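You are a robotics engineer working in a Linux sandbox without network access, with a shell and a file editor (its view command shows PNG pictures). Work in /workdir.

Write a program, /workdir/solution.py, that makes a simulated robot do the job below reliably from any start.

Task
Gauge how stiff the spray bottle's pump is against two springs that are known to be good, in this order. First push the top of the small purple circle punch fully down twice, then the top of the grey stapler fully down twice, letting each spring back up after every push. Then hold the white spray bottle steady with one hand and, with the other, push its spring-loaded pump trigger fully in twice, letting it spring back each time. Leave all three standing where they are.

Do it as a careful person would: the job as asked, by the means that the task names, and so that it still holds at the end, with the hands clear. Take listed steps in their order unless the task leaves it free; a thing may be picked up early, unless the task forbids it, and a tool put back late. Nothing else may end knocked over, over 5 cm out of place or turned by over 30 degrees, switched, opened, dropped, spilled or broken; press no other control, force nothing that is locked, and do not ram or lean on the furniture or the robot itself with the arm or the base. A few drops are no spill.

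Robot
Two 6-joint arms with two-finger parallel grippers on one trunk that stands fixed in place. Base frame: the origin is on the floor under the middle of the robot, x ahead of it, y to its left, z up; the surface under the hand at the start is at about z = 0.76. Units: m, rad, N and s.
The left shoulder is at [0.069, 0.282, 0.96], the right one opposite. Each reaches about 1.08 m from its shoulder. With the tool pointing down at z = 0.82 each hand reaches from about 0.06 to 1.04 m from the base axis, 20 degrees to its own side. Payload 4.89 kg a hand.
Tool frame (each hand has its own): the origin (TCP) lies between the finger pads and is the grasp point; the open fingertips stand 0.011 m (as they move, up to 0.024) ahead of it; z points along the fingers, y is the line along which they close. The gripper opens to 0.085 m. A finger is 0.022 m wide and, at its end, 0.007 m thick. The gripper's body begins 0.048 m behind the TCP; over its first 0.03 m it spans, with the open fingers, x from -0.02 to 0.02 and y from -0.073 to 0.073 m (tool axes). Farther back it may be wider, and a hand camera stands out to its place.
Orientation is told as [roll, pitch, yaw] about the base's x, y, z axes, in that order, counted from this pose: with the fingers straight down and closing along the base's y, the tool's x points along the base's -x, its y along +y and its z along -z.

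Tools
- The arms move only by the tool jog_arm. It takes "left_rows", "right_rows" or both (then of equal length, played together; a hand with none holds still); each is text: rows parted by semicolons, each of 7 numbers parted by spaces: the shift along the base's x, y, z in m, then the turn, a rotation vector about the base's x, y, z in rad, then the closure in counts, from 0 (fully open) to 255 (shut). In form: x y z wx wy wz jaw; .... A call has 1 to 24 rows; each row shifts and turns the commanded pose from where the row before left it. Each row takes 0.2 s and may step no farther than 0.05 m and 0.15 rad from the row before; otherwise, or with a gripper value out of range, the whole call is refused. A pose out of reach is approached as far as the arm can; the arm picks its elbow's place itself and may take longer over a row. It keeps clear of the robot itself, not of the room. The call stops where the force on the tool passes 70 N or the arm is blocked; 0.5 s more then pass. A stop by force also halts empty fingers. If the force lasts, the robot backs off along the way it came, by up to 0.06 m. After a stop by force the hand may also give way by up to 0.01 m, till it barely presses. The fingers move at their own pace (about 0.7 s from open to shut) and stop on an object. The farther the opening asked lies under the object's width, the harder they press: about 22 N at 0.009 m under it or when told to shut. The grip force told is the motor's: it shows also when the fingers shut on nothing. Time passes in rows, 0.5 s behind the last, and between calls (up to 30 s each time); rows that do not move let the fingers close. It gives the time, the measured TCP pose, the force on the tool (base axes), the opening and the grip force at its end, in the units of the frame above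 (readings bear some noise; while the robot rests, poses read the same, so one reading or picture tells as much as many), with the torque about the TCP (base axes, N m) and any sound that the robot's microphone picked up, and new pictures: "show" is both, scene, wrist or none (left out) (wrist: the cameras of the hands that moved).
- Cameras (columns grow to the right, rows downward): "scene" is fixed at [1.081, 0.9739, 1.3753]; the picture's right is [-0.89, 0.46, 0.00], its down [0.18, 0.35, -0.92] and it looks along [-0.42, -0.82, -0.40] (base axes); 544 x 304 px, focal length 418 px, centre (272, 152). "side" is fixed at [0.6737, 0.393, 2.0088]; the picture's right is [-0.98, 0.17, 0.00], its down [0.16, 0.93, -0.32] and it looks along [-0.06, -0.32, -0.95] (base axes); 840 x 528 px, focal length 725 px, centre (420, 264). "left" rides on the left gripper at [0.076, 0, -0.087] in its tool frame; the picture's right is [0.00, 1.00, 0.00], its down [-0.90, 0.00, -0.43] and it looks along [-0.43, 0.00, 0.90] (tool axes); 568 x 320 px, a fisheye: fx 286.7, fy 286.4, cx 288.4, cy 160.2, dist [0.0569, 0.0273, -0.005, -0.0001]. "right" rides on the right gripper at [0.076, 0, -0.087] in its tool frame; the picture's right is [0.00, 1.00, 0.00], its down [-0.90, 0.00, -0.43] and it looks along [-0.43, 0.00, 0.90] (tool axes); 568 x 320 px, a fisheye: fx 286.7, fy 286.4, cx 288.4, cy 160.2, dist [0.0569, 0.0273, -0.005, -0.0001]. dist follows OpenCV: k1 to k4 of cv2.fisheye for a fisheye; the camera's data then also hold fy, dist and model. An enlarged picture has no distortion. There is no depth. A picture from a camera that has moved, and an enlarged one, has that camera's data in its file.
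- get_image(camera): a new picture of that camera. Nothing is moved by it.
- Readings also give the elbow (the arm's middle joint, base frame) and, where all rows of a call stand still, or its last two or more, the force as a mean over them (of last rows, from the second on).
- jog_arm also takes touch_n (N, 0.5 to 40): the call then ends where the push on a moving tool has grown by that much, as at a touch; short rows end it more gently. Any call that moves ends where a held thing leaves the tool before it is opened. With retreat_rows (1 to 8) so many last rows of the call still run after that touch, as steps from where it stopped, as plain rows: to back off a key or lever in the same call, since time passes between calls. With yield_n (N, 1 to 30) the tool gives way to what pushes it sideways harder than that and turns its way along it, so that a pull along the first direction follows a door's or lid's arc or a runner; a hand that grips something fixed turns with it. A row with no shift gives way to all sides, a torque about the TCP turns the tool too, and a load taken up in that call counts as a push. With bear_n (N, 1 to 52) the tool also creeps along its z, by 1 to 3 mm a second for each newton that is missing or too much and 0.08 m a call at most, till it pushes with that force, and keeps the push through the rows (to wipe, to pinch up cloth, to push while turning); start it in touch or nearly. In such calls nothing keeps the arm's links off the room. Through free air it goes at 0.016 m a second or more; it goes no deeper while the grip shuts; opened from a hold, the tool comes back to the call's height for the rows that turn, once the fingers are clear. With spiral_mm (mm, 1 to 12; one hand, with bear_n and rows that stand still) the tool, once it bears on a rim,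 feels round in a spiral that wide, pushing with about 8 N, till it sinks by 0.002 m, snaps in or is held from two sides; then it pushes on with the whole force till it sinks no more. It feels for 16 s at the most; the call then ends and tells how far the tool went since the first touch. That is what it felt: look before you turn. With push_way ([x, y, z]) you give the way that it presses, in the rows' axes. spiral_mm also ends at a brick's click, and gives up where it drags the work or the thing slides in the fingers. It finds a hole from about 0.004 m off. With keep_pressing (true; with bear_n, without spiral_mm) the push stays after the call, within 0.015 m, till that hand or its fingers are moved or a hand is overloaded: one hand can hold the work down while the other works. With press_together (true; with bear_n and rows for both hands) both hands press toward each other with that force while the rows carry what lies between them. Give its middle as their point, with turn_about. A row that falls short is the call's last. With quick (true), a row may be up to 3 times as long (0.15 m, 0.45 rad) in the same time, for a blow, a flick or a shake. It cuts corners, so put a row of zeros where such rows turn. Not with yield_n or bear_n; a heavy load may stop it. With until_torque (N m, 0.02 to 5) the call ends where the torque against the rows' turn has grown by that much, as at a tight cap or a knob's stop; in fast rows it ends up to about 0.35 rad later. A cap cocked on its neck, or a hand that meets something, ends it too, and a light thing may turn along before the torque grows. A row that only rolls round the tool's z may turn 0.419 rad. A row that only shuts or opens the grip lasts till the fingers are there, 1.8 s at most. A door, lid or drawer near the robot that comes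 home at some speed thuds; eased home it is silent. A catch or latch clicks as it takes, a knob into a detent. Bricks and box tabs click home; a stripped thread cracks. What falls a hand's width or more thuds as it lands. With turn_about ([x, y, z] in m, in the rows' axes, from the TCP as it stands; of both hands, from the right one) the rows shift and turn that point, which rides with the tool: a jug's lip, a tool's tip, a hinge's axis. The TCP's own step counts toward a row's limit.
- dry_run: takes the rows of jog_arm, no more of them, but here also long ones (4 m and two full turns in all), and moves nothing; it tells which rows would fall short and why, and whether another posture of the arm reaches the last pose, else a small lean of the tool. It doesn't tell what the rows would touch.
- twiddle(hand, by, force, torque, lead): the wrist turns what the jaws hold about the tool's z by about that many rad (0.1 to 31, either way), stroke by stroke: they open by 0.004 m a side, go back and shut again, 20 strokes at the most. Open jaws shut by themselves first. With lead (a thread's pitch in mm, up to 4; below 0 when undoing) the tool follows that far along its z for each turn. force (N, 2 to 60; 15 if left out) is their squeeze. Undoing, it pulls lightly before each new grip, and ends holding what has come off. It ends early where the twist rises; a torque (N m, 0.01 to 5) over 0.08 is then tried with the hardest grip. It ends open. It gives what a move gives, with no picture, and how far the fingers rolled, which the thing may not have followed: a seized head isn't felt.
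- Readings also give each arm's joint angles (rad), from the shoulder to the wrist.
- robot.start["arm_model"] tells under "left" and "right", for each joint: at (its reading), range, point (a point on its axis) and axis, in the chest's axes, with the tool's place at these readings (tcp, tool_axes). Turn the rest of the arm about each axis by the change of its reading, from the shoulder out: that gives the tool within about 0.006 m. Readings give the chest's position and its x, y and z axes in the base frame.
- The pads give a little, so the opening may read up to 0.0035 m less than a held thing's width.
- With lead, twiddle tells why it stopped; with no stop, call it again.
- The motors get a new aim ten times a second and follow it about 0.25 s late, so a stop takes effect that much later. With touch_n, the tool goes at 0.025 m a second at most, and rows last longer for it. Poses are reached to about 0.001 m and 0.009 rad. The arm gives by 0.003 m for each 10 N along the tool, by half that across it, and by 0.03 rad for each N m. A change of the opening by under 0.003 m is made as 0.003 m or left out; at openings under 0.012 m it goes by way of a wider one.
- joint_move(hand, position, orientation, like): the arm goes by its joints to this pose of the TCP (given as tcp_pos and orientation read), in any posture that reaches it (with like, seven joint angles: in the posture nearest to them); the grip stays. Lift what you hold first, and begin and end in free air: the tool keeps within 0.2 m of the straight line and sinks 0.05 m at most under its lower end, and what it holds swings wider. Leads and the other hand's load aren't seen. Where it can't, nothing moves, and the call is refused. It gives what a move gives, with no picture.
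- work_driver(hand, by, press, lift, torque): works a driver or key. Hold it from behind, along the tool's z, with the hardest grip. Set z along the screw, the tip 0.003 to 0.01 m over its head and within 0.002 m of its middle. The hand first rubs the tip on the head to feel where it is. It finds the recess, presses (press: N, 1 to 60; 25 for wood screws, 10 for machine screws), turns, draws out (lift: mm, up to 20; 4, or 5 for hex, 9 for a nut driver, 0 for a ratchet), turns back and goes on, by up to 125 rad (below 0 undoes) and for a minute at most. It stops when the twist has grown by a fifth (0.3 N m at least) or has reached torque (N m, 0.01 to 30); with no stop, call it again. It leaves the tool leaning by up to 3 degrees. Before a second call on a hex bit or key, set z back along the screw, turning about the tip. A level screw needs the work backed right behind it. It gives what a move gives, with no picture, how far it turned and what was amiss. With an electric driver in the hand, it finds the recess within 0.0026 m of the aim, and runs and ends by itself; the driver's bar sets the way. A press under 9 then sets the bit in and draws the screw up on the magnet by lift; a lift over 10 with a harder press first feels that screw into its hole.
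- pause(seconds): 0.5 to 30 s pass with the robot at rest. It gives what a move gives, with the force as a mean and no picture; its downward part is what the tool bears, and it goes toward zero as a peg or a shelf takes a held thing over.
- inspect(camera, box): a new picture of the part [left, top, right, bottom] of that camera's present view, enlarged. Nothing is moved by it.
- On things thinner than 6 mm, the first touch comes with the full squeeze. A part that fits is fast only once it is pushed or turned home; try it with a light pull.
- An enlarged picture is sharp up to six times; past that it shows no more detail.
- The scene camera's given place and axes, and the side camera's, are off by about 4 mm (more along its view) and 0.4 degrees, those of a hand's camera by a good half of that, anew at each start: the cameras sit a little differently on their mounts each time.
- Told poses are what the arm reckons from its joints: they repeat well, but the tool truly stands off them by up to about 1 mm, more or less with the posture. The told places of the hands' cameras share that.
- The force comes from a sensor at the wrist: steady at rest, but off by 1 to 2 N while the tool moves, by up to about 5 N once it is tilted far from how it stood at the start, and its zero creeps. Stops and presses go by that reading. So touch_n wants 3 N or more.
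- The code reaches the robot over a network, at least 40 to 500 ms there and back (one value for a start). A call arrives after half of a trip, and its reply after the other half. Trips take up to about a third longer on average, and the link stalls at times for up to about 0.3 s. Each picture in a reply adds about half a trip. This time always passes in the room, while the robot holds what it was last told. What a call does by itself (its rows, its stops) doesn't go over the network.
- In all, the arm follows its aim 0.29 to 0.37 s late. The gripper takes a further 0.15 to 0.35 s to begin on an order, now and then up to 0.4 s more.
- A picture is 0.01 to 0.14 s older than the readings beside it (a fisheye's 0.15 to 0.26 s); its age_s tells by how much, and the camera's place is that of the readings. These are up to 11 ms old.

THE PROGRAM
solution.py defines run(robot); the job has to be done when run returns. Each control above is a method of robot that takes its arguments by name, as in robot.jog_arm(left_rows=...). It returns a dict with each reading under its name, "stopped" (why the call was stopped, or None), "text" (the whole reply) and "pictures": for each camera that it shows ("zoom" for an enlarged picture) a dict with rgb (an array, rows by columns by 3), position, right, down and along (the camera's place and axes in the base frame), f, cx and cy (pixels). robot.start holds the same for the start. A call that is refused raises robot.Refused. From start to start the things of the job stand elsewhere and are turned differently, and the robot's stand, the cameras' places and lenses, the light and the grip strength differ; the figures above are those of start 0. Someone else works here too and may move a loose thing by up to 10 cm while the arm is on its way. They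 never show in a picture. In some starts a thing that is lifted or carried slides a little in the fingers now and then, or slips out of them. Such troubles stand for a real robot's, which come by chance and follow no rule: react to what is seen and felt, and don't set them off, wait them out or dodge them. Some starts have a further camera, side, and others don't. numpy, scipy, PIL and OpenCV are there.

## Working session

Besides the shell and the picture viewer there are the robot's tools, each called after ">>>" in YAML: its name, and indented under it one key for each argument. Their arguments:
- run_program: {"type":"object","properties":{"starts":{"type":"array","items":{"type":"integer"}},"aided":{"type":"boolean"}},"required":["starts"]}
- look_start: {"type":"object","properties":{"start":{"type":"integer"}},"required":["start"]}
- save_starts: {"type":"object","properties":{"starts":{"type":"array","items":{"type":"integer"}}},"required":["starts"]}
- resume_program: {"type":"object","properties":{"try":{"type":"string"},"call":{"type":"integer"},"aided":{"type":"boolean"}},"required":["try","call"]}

Start 0 reads:
clock: 0.0
left_tcp_pos: [0.6032, 0.3195, 1.0165]
left_orientation: [0.0, 0.0, 0.0]
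left_ft_force: [0.0, 0.0, 0.0]
left_torque: [0.0, 0.0, 0.0]
left_grip_width: 0.0851
left_finger_force: 0.0
left_joint angles: [-0.061, 0.15, 0.0, 1.737, 1.887, 1.571, -0.061]
left_elbow: [0.1238, 0.417, 1.3801]
right_tcp_pos: [0.6399, -0.1944, 1.0549]
right_orientation: [0.0, 0.0, 0.0]
right_ft_force: [0.0, 0.0, 0.0]
right_torque: [0.0, 0.0, 0.0]
right_grip_width: 0.0851
right_finger_force: 0.0
right_joint angles: [0.155, 0.291, 0.0, 1.459, 1.751, 1.571, 0.155]
right_elbow: [0.1799, -0.394, 1.3669]
chest position: [0.0, -0.0002, 0.9601]
chest axes: [[1.0, -0.0002, 0.0], [0.0002, 1.0, 0.0], [0.0, 0.0, 1.0]]
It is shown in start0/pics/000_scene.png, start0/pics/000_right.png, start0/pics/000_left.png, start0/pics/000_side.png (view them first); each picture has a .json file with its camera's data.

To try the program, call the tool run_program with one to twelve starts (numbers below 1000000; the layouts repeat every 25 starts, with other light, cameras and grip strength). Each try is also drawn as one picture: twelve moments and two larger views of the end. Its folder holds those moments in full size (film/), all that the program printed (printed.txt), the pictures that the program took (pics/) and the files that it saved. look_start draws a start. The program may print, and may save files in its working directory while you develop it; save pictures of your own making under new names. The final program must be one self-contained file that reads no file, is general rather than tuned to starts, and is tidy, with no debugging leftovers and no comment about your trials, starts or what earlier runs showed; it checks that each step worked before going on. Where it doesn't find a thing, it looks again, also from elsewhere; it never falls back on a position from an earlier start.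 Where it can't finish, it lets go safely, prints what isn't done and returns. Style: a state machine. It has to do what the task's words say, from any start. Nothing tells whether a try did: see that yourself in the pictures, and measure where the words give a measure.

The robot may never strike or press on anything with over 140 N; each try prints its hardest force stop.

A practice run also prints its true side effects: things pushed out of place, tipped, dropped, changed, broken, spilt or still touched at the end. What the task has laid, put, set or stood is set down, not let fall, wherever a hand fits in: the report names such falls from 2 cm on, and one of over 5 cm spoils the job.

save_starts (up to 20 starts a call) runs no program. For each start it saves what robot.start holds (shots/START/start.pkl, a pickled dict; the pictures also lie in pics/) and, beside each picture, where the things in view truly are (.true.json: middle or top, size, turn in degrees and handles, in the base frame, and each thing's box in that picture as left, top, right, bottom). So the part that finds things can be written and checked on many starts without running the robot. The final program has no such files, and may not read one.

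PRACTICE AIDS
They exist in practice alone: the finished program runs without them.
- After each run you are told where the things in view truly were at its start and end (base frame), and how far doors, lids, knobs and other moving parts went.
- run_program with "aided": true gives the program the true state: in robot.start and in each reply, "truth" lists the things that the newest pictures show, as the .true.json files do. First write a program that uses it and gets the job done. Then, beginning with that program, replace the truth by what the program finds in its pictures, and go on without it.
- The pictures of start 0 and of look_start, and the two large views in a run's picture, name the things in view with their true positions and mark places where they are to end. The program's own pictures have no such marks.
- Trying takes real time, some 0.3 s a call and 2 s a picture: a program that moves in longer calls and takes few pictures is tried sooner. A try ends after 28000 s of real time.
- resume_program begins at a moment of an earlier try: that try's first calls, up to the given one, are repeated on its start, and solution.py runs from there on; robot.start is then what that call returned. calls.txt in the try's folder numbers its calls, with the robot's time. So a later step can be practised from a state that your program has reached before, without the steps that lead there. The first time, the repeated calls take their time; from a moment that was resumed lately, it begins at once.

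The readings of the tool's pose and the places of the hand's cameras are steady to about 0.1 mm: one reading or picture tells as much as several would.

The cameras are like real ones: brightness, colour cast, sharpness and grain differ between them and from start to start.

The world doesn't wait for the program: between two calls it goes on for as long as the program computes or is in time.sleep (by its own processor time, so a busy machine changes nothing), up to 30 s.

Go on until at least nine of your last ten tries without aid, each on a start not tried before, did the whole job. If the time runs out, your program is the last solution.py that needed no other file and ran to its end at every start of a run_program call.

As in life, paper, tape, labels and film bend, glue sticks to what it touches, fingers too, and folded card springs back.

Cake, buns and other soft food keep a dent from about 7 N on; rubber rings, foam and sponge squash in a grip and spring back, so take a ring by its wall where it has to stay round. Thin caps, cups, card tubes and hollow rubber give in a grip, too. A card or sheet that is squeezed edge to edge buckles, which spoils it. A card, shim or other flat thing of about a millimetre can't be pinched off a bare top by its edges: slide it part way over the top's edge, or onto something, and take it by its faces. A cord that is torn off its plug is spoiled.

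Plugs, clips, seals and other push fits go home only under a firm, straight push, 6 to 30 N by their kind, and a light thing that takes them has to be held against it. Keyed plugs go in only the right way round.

```bash
cd /workdir; ls -laR . | head -50; cat start0/pics/*.json; nproc; free -g; python3 -c "import numpy, scipy, cv2, PIL; print(numpy.__version__, scipy.__version__, cv2.__version__, PIL.__version__)"; pip list 2>/dev/null
```

```text
.:
total 16
drwxr-xr-x  4 agent agent 4096 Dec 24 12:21 .
drwxr-xr-x 22 root  root  4096 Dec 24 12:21 ..
drwxr-xr-x  2 agent agent 4096 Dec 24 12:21 pics
drwxr-xr-x  3 agent agent 4096 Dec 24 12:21 start0

./pics:
total 8
drwxr-xr-x 2 agent agent 4096 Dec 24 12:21 .
drwxr-xr-x 4 agent agent 4096 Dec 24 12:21 ..

./start0:
total 12
drwxr-xr-x 3 agent agent 4096 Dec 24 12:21 .
drwxr-xr-x 4 agent agent 4096 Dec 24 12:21 ..
drwxr-xr-x 2 agent agent 4096 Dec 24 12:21 pics

./start0/pics:
total 1484
drwxr-xr-x 2 agent agent   4096 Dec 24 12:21 .
drwxr-xr-x 3 agent agent   4096 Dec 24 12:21 ..
-rw-r--r-- 1 agent agent    270 Jan  1  1970 000_left.json
-rw-r--r-- 1 agent agent 250383 Jan  1  1970 000_left.png
-rw-r--r-- 1 agent agent    270 Jan  1  1970 000_right.json
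-rw-r--r-- 1 agent agent 277349 Jan  1  1970 000_right.png
-rw-r--r-- 1 agent agent    196 Jan  1  1970 000_scene.json
-rw-r--r-- 1 agent agent 296396 Jan  1  1970 000_scene.png
-rw-r--r-- 1 agent agent    196 Jan  1  1970 000_side.json
-rw-r--r-- 1 agent agent 662931 Jan  1  1970 000_side.png
{"position": [0.5281, 0.3189, 1.1037], "right": [0.0007, 1.0, 0.0001], "down": [0.903, -0.0006, 0.4296], "along": [0.4296, -0.0002, -0.903], "f": 286.7, "cx": 288.4, "cy": 160.2, "fy": 286.4, "dist": [0.0569, 0.0273, -0.005, -0.0001], "model": "fisheye", "age_s": 0.219}{"position": [0.5637, -0.1944, 1.1432], "right": [0.0008, 1.0, -0.0004], "down": [0.9029, -0.0006, 0.43], "along": [0.43, -0.0008, -0.9029], "f": 286.7, "cx": 288.4, "cy": 160.2, "fy": 286.4, "dist": [0.0569, 0.0273, -0.005, -0.0001], "model": "fisheye", "age_s": 0.212}{"position": [1.081, 0.9739, 1.3753], "right": [-0.8901, 0.4557, 0.0], "down": [0.1816, 0.3547, -0.9172], "along": [-0.418, -0.8164, -0.3985], "f": 417.6, "cx": 272.0, "cy": 152.0, "age_s": 0.062}{"position": [0.6737, 0.393, 2.0088], "right": [-0.9848, 0.1739, 0.0], "down": [0.1647, 0.9326, -0.3211], "along": [-0.0558, -0.3162, -0.947], "f": 725.3, "cx": 420.0, "cy": 264.0, "age_s": 0.102}2
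               total        used        free      shared  buff/cache   available
Mem:               3           0           3           0           0           3
Swap:              0           0           0
2.3.5 1.16.1 4.12.0 12.3.0
```

View /workdir/start0/pics/000_scene.png

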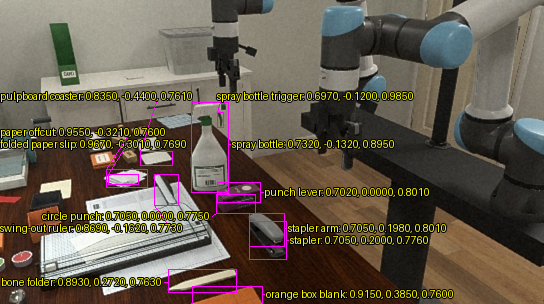

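View /workdir/start0/pics/000_side.png

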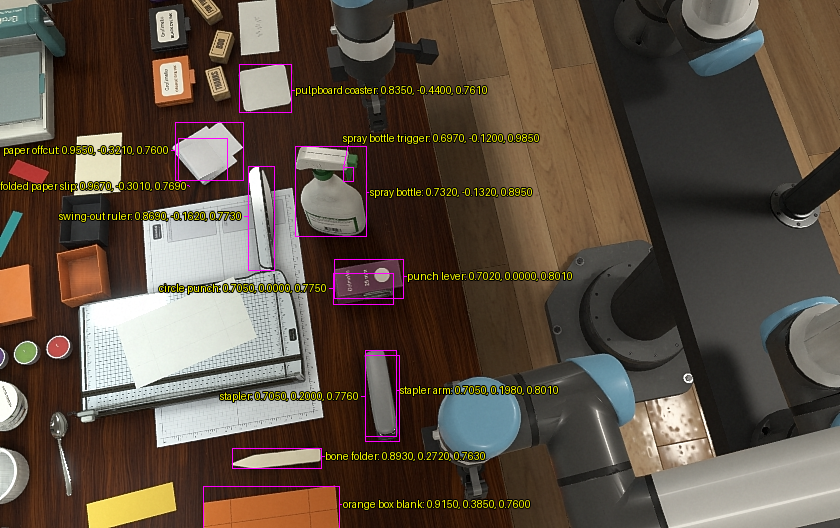

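View /workdir/start0/pics/000_left.png

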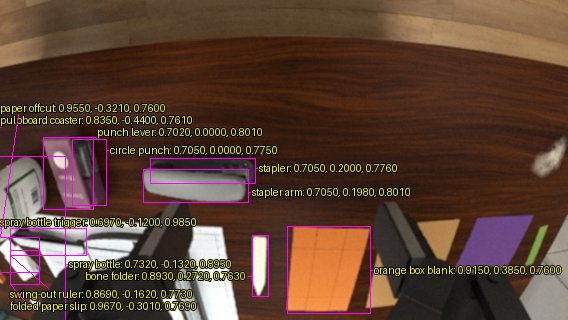

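View /workdir/start0/pics/000_right.png

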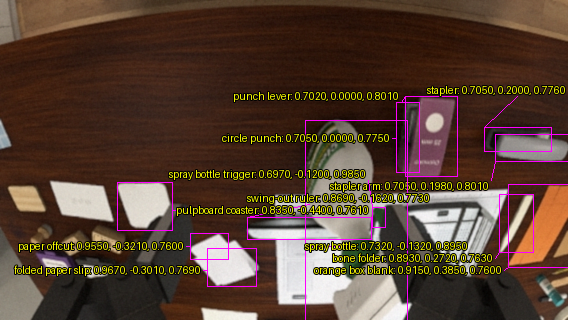

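>>> save_starts:
  starts: [0,1,2,3,4,5,6,7,8,9,10,11,12,13,14,15,16,17,18,19]

```text
shots/0: start.pkl, pics/000_scene.true.json, pics/000_right.true.json, pics/000_left.true.json, pics/000_side.true.json
shots/1: start.pkl, pics/000_scene.true.json, pics/000_right.true.json, pics/000_left.true.json, pics/000_side.true.json
shots/2: start.pkl, pics/000_scene.true.json, pics/000_right.true.json, pics/000_left.true.json, pics/000_side.true.json
shots/3: start.pkl, pics/000_scene.true.json, pics/000_right.true.json, pics/000_left.true.json, pics/000_side.true.json
shots/4: start.pkl, pics/000_scene.true.json, pics/000_right.true.json, pics/000_left.true.json, pics/000_side.true.json
shots/5: start.pkl, pics/000_scene.true.json, pics/000_right.true.json, pics/000_left.true.json, pics/000_side.true.json
shots/6: start.pkl, pics/000_scene.true.json, pics/000_right.true.json, pics/000_left.true.json, pics/000_side.true.json
shots/7: start.pkl, pics/000_scene.true.json, pics/000_right.true.json, pics/000_left.true.json, pics/000_side.true.json
shots/8: start.pkl, pics/000_scene.true.json, pics/000_right.true.json, pics/000_left.true.json, pics/000_side.true.json
shots/9: start.pkl, pics/000_scene.true.json, pics/000_right.true.json, pics/000_left.true.json, pics/000_side.true.json
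shots/10: start.pkl, pics/000_scene.true.json, pics/000_right.true.json, pics/000_left.true.json, pics/000_side.true.json
shots/11: start.pkl, pics/000_scene.true.json, pics/000_right.true.json, pics/000_left.true.json, pics/000_side.true.json
shots/12: start.pkl, pics/000_scene.true.json, pics/000_right.true.json, pics/000_left.true.json, pics/000_side.true.json
shots/13: start.pkl, pics/000_scene.true.json, pics/000_right.true.json, pics/000_left.true.json, pics/000_side.true.json
shots/14: start.pkl, pics/000_scene.true.json, pics/000_right.true.json, pics/000_left.true.json, pics/000_side.true.json
shots/15: start.pkl, pics/000_scene.true.json, pics/000_right.true.json, pics/000_left.true.json, pics/000_side.true.json
shots/16: start.pkl, pics/000_scene.true.json, pics/000_right.true.json, pics/000_left.true.json, pics/000_side.true.json
shots/17: start.pkl, pics/000_scene.true.json, pics/000_right.true.json, pics/000_left.true.json, pics/000_side.true.json
shots/18: start.pkl, pics/000_scene.true.json, pics/000_right.true.json, pics/000_left.true.json, pics/000_side.true.json
shots/19: start.pkl, pics/000_scene.true.json, pics/000_right.true.json, pics/000_left.true.json, pics/000_side.true.json
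```

```bash
cd /workdir; ls shots/0 shots/0/pics; cat shots/0/pics/000_side.true.json; python3 -c "
import pickle
s=pickle.load(open('shots/0/start.pkl','rb'))
for k,v in s.items():
    if k=='pictures':
        for c,p in v.items(): print(c,{a:(b.shape if hasattr(b,'shape') else b) for a,b in p.items()})
    else: print(k,repr(v))
"
```

```text
shots/0:
pics
start.pkl

shots/0/pics:
000_left.json
000_left.png
000_left.true.json
000_right.json
000_right.png
000_right.true.json
000_scene.json
000_scene.png
000_scene.true.json
000_side.json
000_side.png
000_side.true.json
{"time_s": 0.0, "things": [{"name": "punch lever", "centre": [0.702, 0.0, 0.801], "moves": "turns", "axis": [0.0, -1.0, 0.0], "pivot": [0.744, 0.0, 0.793], "now": -0.0, "shut_open": [0.0, 8.0], "box": [334, 259, 403, 298]}, {"name": "stapler arm", "centre": [0.705, 0.198, 0.801], "handles": [[0.705, 0.24, 0.816]], "moves": "turns", "axis": [-1.0, 0.0, 0.0], "pivot": [0.705, 0.141, 0.784], "now": -0.0, "shut_open": [0.0, 9.0], "box": [365, 350, 396, 436]}, {"name": "spray bottle", "centre": [0.732, -0.132, 0.895], "size": [0.111, 0.058, 0.27], "yaw": -19.0, "tilt": 0, "foot_top_z": [0.76, 1.03], "box": [295, 146, 366, 236]}, {"name": "spray bottle trigger", "centre": [0.697, -0.12, 0.985], "handles": [[0.691, -0.118, 0.98]], "moves": "turns", "axis": [-0.33, -0.94, 0.0], "pivot": [0.701, -0.122, 1.008], "now": -0.0, "shut_open": [0.0, 20.0], "box": [343, 167, 353, 181]}, {"name": "stapler", "centre": [0.705, 0.2, 0.776], "size": [0.15, 0.038, 0.032], "yaw": -90.0, "tilt": 0, "foot_top_z": [0.76, 0.792], "box": [365, 355, 399, 441]}, {"name": "circle punch", "centre": [0.705, 0.0, 0.775], "size": [0.054, 0.099, 0.03], "yaw": -90.0, "tilt": 0, "foot_top_z": [0.76, 0.79], "box": [333, 273, 393, 304]}, {"name":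 "swing-out ruler", "centre": [0.869, -0.162, 0.773], "handles": [[0.87, -0.208, 0.773]], "moves": "turns", "axis": [0.0, 0.0, 1.0], "pivot": [0.871, -0.075, 0.77], "now": 0.0, "shut_open": [88.0, 0.0], "box": [248, 166, 274, 270]}, {"name": "bone folder", "centre": [0.893, 0.272, 0.763], "size": [0.147, 0.022, 0.006], "yaw": -4.0, "tilt": 0, "foot_top_z": [0.76, 0.766], "box": [232, 448, 321, 468]}, {"name": "orange box blank", "centre": [0.915, 0.385, 0.76], "corners": [[1.026, 0.439, 0.761], [0.81, 0.451, 0.761], [0.804, 0.33, 0.761], [1.02, 0.319, 0.761]], "top_z": 0.761, "own_corners": [[0.81, 0.451, 0.761], [0.804, 0.33, 0.761], [1.02, 0.319, 0.761], [1.026, 0.439, 0.761]], "lies_open": 1.0, "box": [203, 486, 339, 528]}, {"name": "pulpboard coaster", "centre": [0.835, -0.44, 0.761], "size": [0.093, 0.093, 0.002], "yaw": -88.0, "tilt": 0, "foot_top_z": [0.76, 0.762], "box": [239, 64, 291, 112]}, {"name": "folded paper slip", "centre": [0.967, -0.301, 0.769], "corners": [[1.01, -0.321, 0.774], [0.975, -0.255, 0.774], [0.924, -0.282, 0.762], [0.959, -0.348, 0.762]], "top_z": 0.778, "own_corners": [[0.924, -0.282, 0.762], [0.959, -0.348, 0.762], [0.961, -0.347, 0.763], [0.926, -0.281, 0.763]], "lies_open": 0.52, "box": [178, 138, 227, 180]}, {"name": "paper offcut", "centre": [0.955, -0.321, 0.76], "corners": [[1.019, -0.326, 0.76], [0.981, -0.262, 0.76], [0.891, -0.316, 0.76], [0.929, -0.38, 0.76]], "top_z": 0.76, "own_corners": [[0.891, -0.316, 0.76], [0.929, -0.38, 0.76], [1.019, -0.326, 0.76], [0.981, -0.262, 0.76]], "lies_open": 1.0, "box": [175, 122, 243, 180]}]}stopped None
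text 'clock: 0.0\nleft_tcp_pos: [0.6032, 0.3195, 1.0165]\nleft_orientation: [0.0, 0.0, 0.0]\nleft_ft_force: [0.0, 0.0, 0.0]\nleft_torque: [0.0, 0.0, 0.0]\nleft_grip_width: 0.0851\nleft_finger_force: 0.0\nleft_joint angles: [-0.061, 0.15, 0.0, 1.737, 1.887, 1.571, -0.061]\nleft_elbow: [0.1238, 0.417, 1.3801]\nright_tcp_pos: [0.6399, -0.1944, 1.0549]\nright_orientation: [0.0, 0.0, 0.0]\nright_ft_force: [0.0, 0.0, 0.0]\nright_torque: [0.0, 0.0, 0.0]\nright_grip_width: 0.0851\nright_finger_force: 0.0\nright_joint angles: [0.155, 0.291, 0.0, 1.459, 1.751, 1.571, 0.155]\nright_elbow: [0.1799, -0.394, 1.3669]\nchest position: [0.0, -0.0002, 0.9601]\nchest axes: [[1.0, -0.0002, 0.0], [0.0002, 1.0, 0.0], [0.0, 0.0, 1.0]]'
clock 0.0
left_tcp_pos [0.6032, 0.3195, 1.0165]
left_orientation [0.0, 0.0, 0.0]
left_ft_force [0.0, 0.0, 0.0]
left_torque [0.0, 0.0, 0.0]
left_grip_width 0.0851
left_finger_force 0.0
left_joint angles [-0.061, 0.15, 0.0, 1.737, 1.887, 1.571, -0.061]
left_elbow [0.1238, 0.417, 1.3801]
right_tcp_pos [0.6399, -0.1944, 1.0549]
right_orientation [0.0, 0.0, 0.0]
right_ft_force [0.0, 0.0, 0.0]
right_torque [0.0, 0.0, 0.0]
right_grip_width 0.0851
right_finger_force 0.0
right_joint angles [0.155, 0.291, 0.0, 1.459, 1.751, 1.571, 0.155]
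right_elbow [0.1799, -0.394, 1.3669]
chest position [0.0, -0.0002, 0.9601]
chest axes [[1.0, -0.0002, 0.0], [0.0002, 1.0, 0.0], [0.0, 0.0, 1.0]]
scene {'position': (3,), 'right': (3,), 'down': (3,), 'along': (3,), 'f': 417.6, 'cx': 272.0, 'cy': 152.0, 'age_s': 0.062, 'rgb': (304, 544, 3)}
right {'position': (3,), 'right': (3,), 'down': (3,), 'along': (3,), 'f': 286.7, 'cx': 288.4, 'cy': 160.2, 'fy': 286.4, 'dist': (4,), 'model': 'fisheye', 'age_s': 0.212, 'rgb': (320, 568, 3)}
left {'position': (3,), 'right': (3,), 'down': (3,), 'along': (3,), 'f': 286.7, 'cx': 288.4, 'cy': 160.2, 'fy': 286.4, 'dist': (4,), 'model': 'fisheye', 'age_s': 0.219, 'rgb': (320, 568, 3)}
side {'position': (3,), 'right': (3,), 'down': (3,), 'along': (3,), 'f': 725.3, 'cx': 420.0, 'cy': 264.0, 'age_s': 0.102, 'rgb': (528, 840, 3)}
arm_model {'left': {'at': [-0.06178, 0.14975, 0.0, 1.73643, 1.88635, 1.57062, -0.06196], 'range': [[-2.96706, 2.96706], [-1.65806, 1.95477], [0.0, 0.0], [0.03491, 2.86234], [-1.15192, 4.76475], [-2.96706, 2.96706], [-3.05433, 3.05433]], 'point': [[0.06, 0.42, 0.0], [0.0685, 0.2823, 0.0], [0.0685, 0.2823, 0.0], [0.1237, 0.4169, 0.4202], [0.4957, 0.44, 0.2987], [0.5035, 0.3132, 0.2987], [0.6034, 0.3194, 0.1987]], 'axis': [[0.0, 0.0, -1.0], [-0.0618, 0.9981, 0.0], [0.0, 0.0, 0.0], [-0.0618, 0.9981, 0.0], [0.0618, -0.9981, 0.0], [0.9981, 0.0618, 0.0001], [-0.0001, 0.0001, 1.0]], 'slides': [False, False, False, False, False, False, False], 'tcp': [0.6034, 0.3194, 0.0566], 'tool_axes': [[-1.0, 0.0001, -0.0001], [0.0001, 1.0, -0.0001], [0.0001, -0.0001, -1.0]]}, 'right': {'at': [0.15446, 0.29164, 0.0, 1.4584, 1.74987, 1.57149, 0.15481], 'range': [[-2.96706, 2.96706], [-1.65806, 1.95477], [0.0, 0.0], [0.03491, 2.86234], [-1.15192, 4.76475], [-2.96706, 2.96706], [-3.05433, 3.05433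]], 'point': [[0.06, -0.42, 0.0], [0.0388, -0.2836, 0.0], [0.0388, -0.2836, 0.0], [0.1797, -0.3943, 0.4071], [0.5608, -0.3349, 0.3372], [0.5413, -0.2094, 0.3372], [0.6401, -0.1941, 0.2372]], 'axis': [[0.0, 0.0, 1.0], [-0.1539, 0.9881, 0.0], [0.0, 0.0, 0.0], [-0.1539, 0.9881, 0.0], [0.1539, -0.9881, 0.0], [-0.9881, -0.1539, 0.0001], [0.0, -0.0008, -1.0]], 'slides': [False, False, False, False, False, False, False], 'tcp': [0.6401, -0.1942, 0.0951], 'tool_axes': [[-1.0, 0.0002, 0.0], [0.0002, 1.0, -0.0008], [0.0, -0.0008, -1.0]]}}
```

>>> save_starts:
  starts: [20,21,22,23,24,25,26,27,28,29,30,31,32,33,34,35,36,37,38,39]

```text
shots/20: start.pkl, pics/000_scene.true.json, pics/000_right.true.json, pics/000_left.true.json, pics/000_side.true.json
shots/21: start.pkl, pics/000_scene.true.json, pics/000_right.true.json, pics/000_left.true.json, pics/000_side.true.json
shots/22: start.pkl, pics/000_scene.true.json, pics/000_right.true.json, pics/000_left.true.json, pics/000_side.true.json
shots/23: start.pkl, pics/000_scene.true.json, pics/000_right.true.json, pics/000_left.true.json, pics/000_side.true.json
shots/24: start.pkl, pics/000_scene.true.json, pics/000_right.true.json, pics/000_left.true.json, pics/000_side.true.json
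shots/25: start.pkl, pics/000_scene.true.json, pics/000_right.true.json, pics/000_left.true.json, pics/000_side.true.json
shots/26: start.pkl, pics/000_scene.true.json, pics/000_right.true.json, pics/000_left.true.json, pics/000_side.true.json
shots/27: start.pkl, pics/000_scene.true.json, pics/000_right.true.json, pics/000_left.true.json, pics/000_side.true.json
shots/28: start.pkl, pics/000_scene.true.json, pics/000_right.true.json, pics/000_left.true.json, pics/000_side.true.json
shots/29: start.pkl, pics/000_scene.true.json, pics/000_right.true.json, pics/000_left.true.json, pics/000_side.true.json
shots/30: start.pkl, pics/000_scene.true.json, pics/000_right.true.json, pics/000_left.true.json, pics/000_side.true.json
shots/31: start.pkl, pics/000_scene.true.json, pics/000_right.true.json, pics/000_left.true.json, pics/000_side.true.json
shots/32: start.pkl, pics/000_scene.true.json, pics/000_right.true.json, pics/000_left.true.json, pics/000_side.true.json
shots/33: start.pkl, pics/000_scene.true.json, pics/000_right.true.json, pics/000_left.true.json, pics/000_side.true.json
shots/34: start.pkl, pics/000_scene.true.json, pics/000_right.true.json, pics/000_left.true.json, pics/000_side.true.json
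shots/35: start.pkl, pics/000_scene.true.json, pics/000_right.true.json, pics/000_left.true.json, pics/000_side.true.json
shots/36: start.pkl, pics/000_scene.true.json, pics/000_right.true.json, pics/000_left.true.json, pics/000_side.true.json
shots/37: start.pkl, pics/000_scene.true.json, pics/000_right.true.json, pics/000_left.true.json, pics/000_side.true.json
shots/38: start.pkl, pics/000_scene.true.json, pics/000_right.true.json, pics/000_left.true.json, pics/000_side.true.json
shots/39: start.pkl, pics/000_scene.true.json, pics/000_right.true.json, pics/000_left.true.json, pics/000_side.true.json
```

```bash
cd /workdir; mkdir -p dev; cat > dev/tr.py <<'E'
import json,glob,pickle,numpy as np
def truth(s):
    T={}
    for f in glob.glob(f'/workdir/shots/{s}/pics/*.true.json'):
        for t in json.load(open(f))['things']:
            T[t['name']]=t
    return T
def start(s): return pickle.load(open(f'/workdir/shots/{s}/start.pkl','rb'))
E
cd dev; python3 -c "
from tr import *
for s in range(40):
    T=truth(s); S=start(s)
    print(s,list(S['pictures']),S['left_tcp_pos'],S['right_tcp_pos'],S['chest position'], S['pictures']['scene']['position'],S['pictures']['scene']['rgb'].shape, S['pictures']['left']['rgb'].shape)
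    for n in ['circle punch','punch lever','stapler','stapler arm','spray bottle','spray bottle trigger']:
        t=T.get(n)
        if t: print('    ',n,{k:v for k,v in t.items() if k not in('name','box','moves','tilt','now')})
" | head -100
```

```text
0 ['scene', 'right', 'left', 'side'] [0.6032, 0.3195, 1.0165] [0.6399, -0.1944, 1.0549] [0.0, -0.0002, 0.9601] [1.081  0.9739 1.3753] (304, 544, 3) (320, 568, 3)
     circle punch {'centre': [0.705, 0.0, 0.775], 'size': [0.054, 0.099, 0.03], 'yaw': -90.0, 'foot_top_z': [0.76, 0.79]}
     punch lever {'centre': [0.702, 0.0, 0.801], 'axis': [0.0, -1.0, 0.0], 'pivot': [0.744, 0.0, 0.793], 'shut_open': [0.0, 8.0]}
     stapler {'centre': [0.705, 0.2, 0.776], 'size': [0.15, 0.038, 0.032], 'yaw': -90.0, 'foot_top_z': [0.76, 0.792]}
     stapler arm {'centre': [0.705, 0.198, 0.801], 'handles': [[0.705, 0.24, 0.816]], 'axis': [-1.0, 0.0, 0.0], 'pivot': [0.705, 0.141, 0.784], 'shut_open': [0.0, 9.0]}
     spray bottle {'centre': [0.732, -0.132, 0.895], 'size': [0.111, 0.058, 0.27], 'yaw': -19.0, 'foot_top_z': [0.76, 1.03]}
     spray bottle trigger {'centre': [0.697, -0.12, 0.985], 'handles': [[0.691, -0.118, 0.98]], 'axis': [-0.33, -0.94, 0.0], 'pivot': [0.701, -0.122, 1.008], 'shut_open': [0.0, 20.0]}
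1 ['scene', 'right', 'left', 'side'] [0.5595, 0.2809, 1.04] [0.7022, -0.2566, 1.0027] [-0.0001, -0.0002, 0.9601] [ 0.0295 -0.6058  1.1906] (304, 544, 3) (320, 568, 3)
     circle punch {'centre': [0.605, 0.0, 0.775], 'size': [0.054, 0.099, 0.03], 'yaw': -90.0, 'foot_top_z': [0.76, 0.79]}
     punch lever {'centre': [0.602, 0.0, 0.801], 'axis': [0.0, -1.0, 0.0], 'pivot': [0.644, 0.0, 0.793], 'shut_open': [0.0, 8.0]}
     stapler {'centre': [0.605, 0.2, 0.776], 'size': [0.15, 0.038, 0.032], 'yaw': -90.0, 'foot_top_z': [0.76, 0.792]}
     stapler arm {'centre': [0.605, 0.198, 0.801], 'handles': [[0.605, 0.24, 0.816]], 'axis': [-1.0, 0.0, 0.0], 'pivot': [0.605, 0.141, 0.784], 'shut_open': [0.0, 9.0]}
     spray bottle {'centre': [0.508, -0.195, 0.895], 'size': [0.111, 0.058, 0.27], 'yaw': -47.0, 'foot_top_z': [0.76, 1.03]}
     spray bottle trigger {'centre': [0.483, -0.168, 0.985], 'handles': [[0.479, -0.163, 0.98]], 'axis': [-0.73, -0.68, 0.0], 'pivot': [0.486, -0.172, 1.008], 'shut_open': [0.0, 20.0]}
2 ['scene', 'right', 'left', 'side'] [0.5445, 0.1337, 1.0111] [0.5847, -0.3317, 1.1031] [-0.0, 0.0, 0.9602] [0.191 0.666 1.154] (304, 544, 3) (320, 568, 3)
     circle punch {'centre': [0.655, 0.0, 0.775], 'size': [0.054, 0.099, 0.03], 'yaw': -90.0, 'foot_top_z': [0.76, 0.79]}
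     punch lever {'centre': [0.652, 0.0, 0.801], 'axis': [0.0, -1.0, 0.0], 'pivot': [0.694, 0.0, 0.793], 'shut_open': [0.0, 8.0]}
     stapler {'centre': [0.655, 0.2, 0.776], 'size': [0.15, 0.038, 0.032], 'yaw': -90.0, 'foot_top_z': [0.76, 0.792]}
     stapler arm {'centre': [0.655, 0.198, 0.801], 'handles': [[0.655, 0.24, 0.816]], 'axis': [-1.0, 0.0, 0.0], 'pivot': [0.655, 0.141, 0.784], 'shut_open': [0.0, 9.0]}
     spray bottle {'centre': [0.631, -0.384, 0.895], 'size': [0.111, 0.058, 0.27], 'yaw': -161.0, 'foot_top_z': [0.76, 1.03]}
     spray bottle trigger {'centre': [0.666, -0.373, 0.985], 'handles': [[0.672, -0.37, 0.98]], 'axis': [-0.32, 0.95, 0.0], 'pivot': [0.662, -0.374, 1.008], 'shut_open': [0.0, 20.0]}
3 ['scene', 'right', 'left', 'side'] [0.5329, 0.1722, 1.09] [0.6295, -0.3398, 1.003] [-0.0001, -0.0001, 0.9601] [0.773  0.6691 1.2674] (304, 544, 3) (320, 568, 3)
     circle punch {'centre': [0.655, 0.0, 0.775], 'size': [0.054, 0.099, 0.03], 'yaw': -90.0, 'foot_top_z': [0.76, 0.79]}
     punch lever {'centre': [0.652, 0.0, 0.801], 'axis': [0.0, -1.0, 0.0], 'pivot': [0.694, 0.0, 0.793], 'shut_open': [0.0, 8.0]}
     stapler {'centre': [0.655, 0.2, 0.776], 'size': [0.15, 0.038, 0.032], 'yaw': -90.0, 'foot_top_z': [0.76, 0.792]}
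     stapler arm {'centre': [0.655, 0.198, 0.801], 'handles': [[0.655, 0.24, 0.816]], 'axis': [-1.0, 0.0, 0.0], 'pivot': [0.655, 0.141, 0.784], 'shut_open': [0.0, 9.0]}
     spray bottle {'centre': [0.679, -0.265, 0.895], 'size': [0.111, 0.058, 0.27], 'yaw': -106.0, 'foot_top_z': [0.76, 1.03]}
     spray bottle trigger {'centre': [0.689, -0.23, 0.985], 'handles': [[0.691, -0.223, 0.98]], 'axis': [-0.96, 0.28, 0.0], 'pivot': [0.688, -0.233, 1.008], 'shut_open': [0.0, 20.0]}
4 ['scene', 'right', 'left', 'side'] [0.5813, 0.1173, 1.0442] [0.6325, -0.3758, 1.0481] [-0.0002, 0.0001, 0.9599] [0.4191 0.6576 1.3013] (304, 544, 3) (320, 568, 3)
     circle punch {'centre': [0.705, -0.05, 0.775], 'size': [0.054, 0.099, 0.03], 'yaw': -90.0, 'foot_top_z': [0.76, 0.79]}
     punch lever {'centre': [0.702, -0.05, 0.801], 'axis': [0.0, -1.0, 0.0], 'pivot': [0.743, -0.05, 0.793], 'shut_open': [0.0, 8.0]}
     stapler {'centre': [0.705, 0.15, 0.776], 'size': [0.15, 0.038, 0.032], 'yaw': -90.0, 'foot_top_z': [0.76, 0.792]}
     stapler arm {'centre': [0.705, 0.148, 0.801], 'handles': [[0.705, 0.19, 0.816]], 'axis': [-1.0, 0.0, 0.0], 'pivot': [0.705, 0.091, 0.784], 'shut_open': [0.0, 9.0]}
     spray bottle {'centre': [0.609, -0.523, 0.895], 'size': [0.111, 0.058, 0.27], 'yaw': 17.0, 'foot_top_z': [0.76, 1.03]}
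     spray bottle trigger {'centre': [0.573, -0.533, 0.985], 'handles': [[0.567, -0.535, 0.98]], 'axis': [0.29, -0.96, 0.0], 'pivot': [0.577, -0.532, 1.008], 'shut_open': [0.0, 20.0]}
5 ['scene', 'right', 'left', 'side'] [0.6171, 0.2199, 1.0571] [0.6068, -0.2972, 1.0724] [-0.0, -0.0, 0.96] [ 1.2463 -0.2676  1.0759] (304, 544, 3) (320, 568, 3)
     circle punch {'centre': [0.655, 0.0, 0.775], 'size': [0.054, 0.099, 0.03], 'yaw': -90.0, 'foot_top_z': [0.76, 0.79]}
     punch lever {'centre': [0.652, 0.0, 0.801], 'axis': [0.0, -1.0, 0.0], 'pivot': [0.694, 0.0, 0.793], 'shut_open': [0.0, 8.0]}
     stapler {'centre': [0.655, 0.2, 0.776], 'size': [0.15, 0.038, 0.032], 'yaw': -90.0, 'foot_top_z': [0.76, 0.792]}
     stapler arm {'centre': [0.655, 0.198, 0.801], 'handles': [[0.655, 0.24, 0.816]], 'axis': [-1.0, 0.0, 0.0], 'pivot': [0.655, 0.141, 0.784], 'shut_open': [0.0, 9.0]}
     spray bottle {'centre': [0.6, -0.243, 0.895], 'size': [0.111, 0.058, 0.27], 'yaw': -85.0, 'foot_top_z': [0.76, 1.03]}
     spray bottle trigger {'centre': [0.596, -0.206, 0.985], 'handles': [[0.596, -0.199, 0.98]], 'axis': [-1.0, -0.09, 0.0], 'pivot': [0.597, -0.21, 1.008], 'shut_open': [0.0, 20.0]}
6 ['scene', 'right', 'left', 'side'] [0.6267, 0.2254, 1.0268] [0.6682, -0.2757, 1.0724] [0.0001, -0.0001, 0.96] [ 1.1423 -0.525   1.178 ] (304, 544, 3) (320, 568, 3)
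     circle punch {'centre': [0.655, 0.0, 0.775], 'size': [0.054, 0.099, 0.03], 'yaw': -90.0, 'foot_top_z': [0.76, 0.79]}
     punch lever {'centre': [0.652, 0.0, 0.801], 'axis': [0.0, -1.0, 0.0], 'pivot': [0.694, 0.0, 0.793], 'shut_open': [0.0, 8.0]}
     stapler {'centre': [0.655, 0.2, 0.776], 'size': [0.15, 0.038, 0.032], 'yaw': -90.0, 'foot_top_z': [0.76, 0.792]}
     stapler arm {'centre': [0.655, 0.198, 0.801], 'handles': [[0.655, 0.24, 0.816]], 'axis': [-1.0, 0.0, 0.0], 'pivot': [0.655, 0.141, 0.784], 'shut_open': [0.0, 9.0]}
     spray bottle {'centre': [0.626, -0.316, 0.895], 'size': [0.111, 0.058, 0.27], 'yaw': -100.0, 'foot_top_z': [0.76, 1.03]}
     spray bottle trigger {'centre': [0.633, -0.28, 0.985], 'handles': [[0.634, -0.273, 0.98]], 'axis': [-0.99, 0.17, 0.0], 'pivot': [0.632, -0.284, 1.008], 'shut_open': [0.0, 20.0]}
7 ['scene', 'right', 'left', 'side'] [0.5171, 0.2162, 1.1063] [0.5675, -0.2522, 1.0296] [-0.0001, 0.0001, 0.96] [ 0.1079 -0.5267  1.2581] (304, 544, 3) (320, 568, 3)
     circle punch {'centre': [0.705, 0.05, 0.775], 'size': [0.054, 0.099, 0.03], 'yaw': -90.0, 'foot_top_z': [0.76, 0.79]}
     punch lever {'centre': [0.702, 0.05, 0.801], 'axis': [0.0, -1.0, 0.0], 'pivot': [0.744, 0.05, 0.793], 'shut_open': [0.0, 8.0]}
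     stapler {'centre': [0.705, 0.25, 0.776], 'size': [0.15, 0.038, 0.032], 'yaw': -90.0, 'foot_top_z': [0.76, 0.792]}
     stapler arm {'centre': [0.705, 0.248, 0.801], 'handles': [[0.705, 0.29, 0.816]], 'axis': [-1.0, 0.0, 0.0], 'pivot': [0.705, 0.191, 0.784], 'shut_open': [0.0, 9.0]}
     spray bottle {'centre': [0.753, -0.222, 0.895], 'size': [0.111, 0.058, 0.27], 'yaw': -75.0, 'foot_top_z': [0.76, 1.03]}
     spray bottle trigger {'centre': [0.744, -0.186, 0.985], 'handles': [[0.742, -0.18, 0.98]], 'axis': [-0.97, -0.26, 0.0], 'pivot': [0.745, -0.19, 1.008], 'shut_open': [0.0, 20.0]}
8 ['scene', 'right', 'left', 'side'] [0.5459, 0.1274, 1.0697] [0.5145, -0.2219, 1.1027] [0.0001, -0.0001, 0.96] [1.0125 0.5322 1.1986] (304, 544, 3) (320, 568, 3)
     circle punch {'centre': [0.655, 0.0, 0.775], 'size': [0.054, 0.099, 0.03], 'yaw': -90.0, 'foot_top_z': [0.76, 0.79]}
     punch lever {'centre': [0.652, 0.0, 0.801], 'axis': [0.0, -1.0, 0.0], 'pivot': [0.694, 0.0, 0.793], 'shut_open': [0.0, 8.0]}
     stapler {'centre': [0.655, 0.2, 0.776], 'size': [0.15, 0.038, 0.032], 'yaw': -90.0, 'foot_top_z': [0.76, 0.792]}
     stapler arm {'centre': [0.655, 0.198, 0.801], 'handles': [[0.655, 0.24, 0.816]], 'axis': [-1.0, 0.0, 0.0], 'pivot': [0.655, 0.141, 0.784], 'shut_open': [0.0, 9.0]}
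     spray bottle {'centre': [0.533, -0.427, 0.895], 'size': [0.111, 0.058, 0.27], 'yaw': -31.0, 'foot_top_z': [0.76, 1.03]}
     spray bottle trigger {'centre': [0.501, -0.408, 0.985], 'handles': [[0.496, -0.404, 0.98]], 'axis': [-0.52, -0.85, 0.0], 'pivot': [0.505, -0.41, 1.008], 'shut_open': [0.0, 20.0]}
9 ['scene', 'right', 'left', 'side'] [0.5362, 0.1661, 1.0579] [0.5074, -0.238, 1.0732] [-0.0, 0.0002, 0.96] [ 1.2557 -0.5724  1.1334] (304, 544, 3) (320, 568, 3)
     circle punch {'centre': [0.655, -0.05, 0.775], 'size': [0.054, 0.099, 0.03], 'yaw': -90.0, 'foot_top_z': [0.76, 0.79]}
     punch lever {'centre': [0.652, -0.05, 0.801], 'axis': [0.0, -1.0, 0.0], 'pivot': [0.693, -0.05, 0.793], 'shut_open': [0.0, 8.0]}
     stapler {'centre': [0.655, 0.15, 0.776], 'size': [0.15, 0.038, 0.032], 'yaw': -90.0, 'foot_top_z': [0.76, 0.792]}
     stapler arm {'centre': [0.655, 0.148, 0.801], 'handles': [[0.655, 0.19, 0.816]], 'axis': [-1.0, 0.0, 0.0], 'pivot': [0.655, 0.091, 0.784], 'shut_open': [0.0, 9.0]}
     spray bottle {'centre': [0.688, -0.399, 0.895], 'size': [0.111, 0.058, 0.27], 'yaw': -104.0, 'foot_top_z': [0.76, 1.03]}
     spray bottle trigger {'centre': [0.696, -0.363, 0.985], 'handles': [[0.698, -0.356, 0.98]], 'axis': [-0.97, 0.24, 0.0], 'pivot': [0.695, -0.367, 1.008], 'shut_open': [0.0, 20.0]}
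10 ['scene', 'right', 'left', 'side'] [0.5593, 0.2602, 1.0728] [0.5371, -0.1585, 1.0027] [-0.0003, 0.0001, 0.96] [ 1.2111 -0.274   1.0811] (304, 544, 3) (320, 568, 3)
     circle punch {'centre': [0.705, 0.0, 0.775], 'size': [0.054, 0.099, 0.03], 'yaw': -90.0, 'foot_top_z': [0.76, 0.79]}
     punch lever {'centre': [0.702, 0.0, 0.801], 'axis': [0.0, -1.0, 0.0], 'pivot': [0.744, 0.0, 0.793], 'shut_open': [0.0, 8.0]}
     stapler {'centre': [0.705, 0.2, 0.776], 'size': [0.15, 0.038, 0.032], 'yaw': -90.0, 'foot_top_z': [0.76, 0.792]}
     stapler arm {'centre': [0.705, 0.198, 0.801], 'handles': [[0.705, 0.24, 0.816]], 'axis': [-1.0, 0.0, 0.0], 'pivot': [0.705, 0.141, 0.784], 'shut_open': [0.0, 9.0]}
     spray bottle {'centre': [0.612, -0.125, 0.895], 'size': [0.111, 0.058, 0.27], 'yaw': -92.0, 'foot_top_z': [0.76, 1.03]}
     spray bottle trigger {'centre': [0.613, -0.088, 0.985], 'handles': [[0.614, -0.081, 0.98]], 'axis': [-1.0, 0.04, 0.0], 'pivot': [0.613, -0.092, 1.008], 'shut_open': [0.0, 20.0]}
11 ['scene', 'right', 'left', 'side'] [0.6409, 0.1678, 1.0615] [0.5176, -0.2148, 1.0] [0.0001, -0.0001, 0.9601] [ 1.0552 -0.5347  1.1677] (304, 544, 3) (320, 568, 3)
     circle punch {'centre': [0.605, -0.05, 0.775], 'size': [0.054, 0.099, 0.03], 'yaw': -90.0, 'foot_top_z': [0.76, 0.79]}
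     punch lever {'centre': [0.602, -0.05, 0.801], 'axis': [0.0, -1.0, 0.0], 'pivot': [0.643, -0.05, 0.793], 'shut_open': [0.0, 8.0]}
     stapler {'centre': [0.605, 0.15, 0.776], 'size': [0.15, 0.038, 0.032], 'yaw': -90.0, 'foot_top_z': [0.76, 0.792]}
     stapler arm {'centre': [0.605, 0.148, 0.801], 'handles': [[0.605, 0.19, 0.816]], 'axis': [-1.0, 0.0, 0.0], 'pivot': [0.605, 0.091, 0.784], 'shut_open': [0.0, 9.0]}
     spray bottle {'centre': [0.618, -0.233, 0.895], 'size': [0.111, 0.058, 0.27], 'yaw': -113.0, 'foot_top_z': [0.76, 1.03]}
     spray bottle trigger {'centre': [0.632, -0.199, 0.985], 'handles': [[0.635, -0.193, 0.98]], 'axis': [-0.92, 0.39, 0.0], 'pivot': [0.631, -0.203, 1.008], 'shut_open': [0.0, 20.0]}
12 ['scene', 'right', 'left', 'side'] [0.623, 0.2836, 1.0977] [0.69, -0.3199, 1.0245] [0.0001, 0.0, 0.96] [0.2198 0.6741 1.2291] (304, 544, 3) (320, 568, 3)
     punch lever {'centre': [0.602, 0.0, 0.801], 'axis': [0.0, -1.0, 0.0], 'pivot': [0.644, 0.0, 0.793], 'shut_open': [0.0, 8.0]}
     stapler {'centre': [0.605, 0.2, 0.776], 'size': [0.15, 0.038, 0.032], 'yaw': -90.0, 'foot_top_z': [0.76, 0.792]}
     stapler arm {'centre': [0.605, 0.198, 0.801], 'handles': [[0.605, 0.24, 0.816]], 'axis': [-1.0, 0.0, 0.0], 'pivot': [0.605, 0.141, 0.784], 'shut_open': [0.0, 9.0]}
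     spray bottle {'centre': [0.598, -0.18, 0.895], 'size': [0.111, 0.058, 0.27], 'yaw': 31.0, 'foot_top_z': [0.76, 1.03]}
     spray bottle trigger {'centre': [0.566, -0.199, 0.985], 'handles': [[0.56, -0.203, 0.98]], 'axis': [0.51, -0.86, 0.0], 'pivot': [0.57, -0.197, 1.008], 'shut_open': [0.0, 20.0]}
13 ['scene', 'right', 'left', 'side'] [0.5207, 0.2073, 1.0575] [0.4396, -0.1785, 1.0249] [-0.0, 0.0, 0.9599] [ 1.1743 -0.2753  1.2172] (304, 544, 3) (320, 568, 3)
     circle punch {'centre': [0.605, 0.0, 0.775], 'size': [0.054, 0.099, 0.03], 'yaw': -90.0, 'foot_top_z': [0.76, 0.79]}
     punch lever {'centre': [0.602, 0.0, 0.801], 'axis': [0.0, -1.0, 0.0], 'pivot': [0.644, 0.0, 0.793], 'shut_open': [0.0, 8.0]}
     stapler {'centre': [0.605, 0.2, 0.776], 'size': [0.15, 0.038, 0.032], 'yaw': -90.0, 'foot_top_z': [0.76, 0.792]}
     stapler arm {'centre': [0.605, 0.199, 0.801], 'handles': [[0.605, 0.24, 0.816]], 'axis': [-1.0, 0.0, 0.0], 'pivot': [0.605, 0.141, 0.784], 'shut_open': [0.0, 9.0]}
     spray bottle {'centre': [0.519, -0.297, 0.895], 'size': [0.111, 0.058, 0.27], 'yaw': -94.0, 'foot_top_z': [0.76, 1.03]}
     spray bottle trigger {'centre': [0.521, -0.26, 0.985], 'handles': [[0.522, -0.253, 0.98]], 'axis': [-1.0, 0.06, 0.0], 'pivot': [0.521, -0.264, 1.008], 'shut_open': [0.0, 20.0]}
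14 ['scene', 'right', 'left', 'side'] [0.611, 0.3399, 0.9984] [0.5647, -0.2125, 1.0718] [0.0002, 0.0001, 0.9603] [ 0.219  -0.5357  1.1706] (304, 544, 3) (320, 568, 3)
     circle punch {'centre': [0.705, 0.05, 0.775], 'size': [0.054, 0.099, 0.03], 'yaw': -90.0, 'foot_top_z': [0.76, 0.79]}
     punch lever {'centre': [0.702, 0.05, 0.801], 'axis': [0.0, -1.0, 0.0], 'pivot': [0.744, 0.05, 0.793], 'shut_open': [0.0, 8.0]}Traceback (most recent call last):
  File "<string>", line 8, in <module>
    if t: print('    ',n,{k:v for k,v in t.items() if k not in('name','box','moves','tilt','now')})
          ~~~~~^^^^^^^^^^^^^^^^^^^^^^^^^^^^^^^^^^^^^^^^^^^^^^^^^^^^^^^^^^^^^^^^^^^^^^^^^^^^^^^^^^^^
BrokenPipeError: [Errno 32] Broken pipe
```

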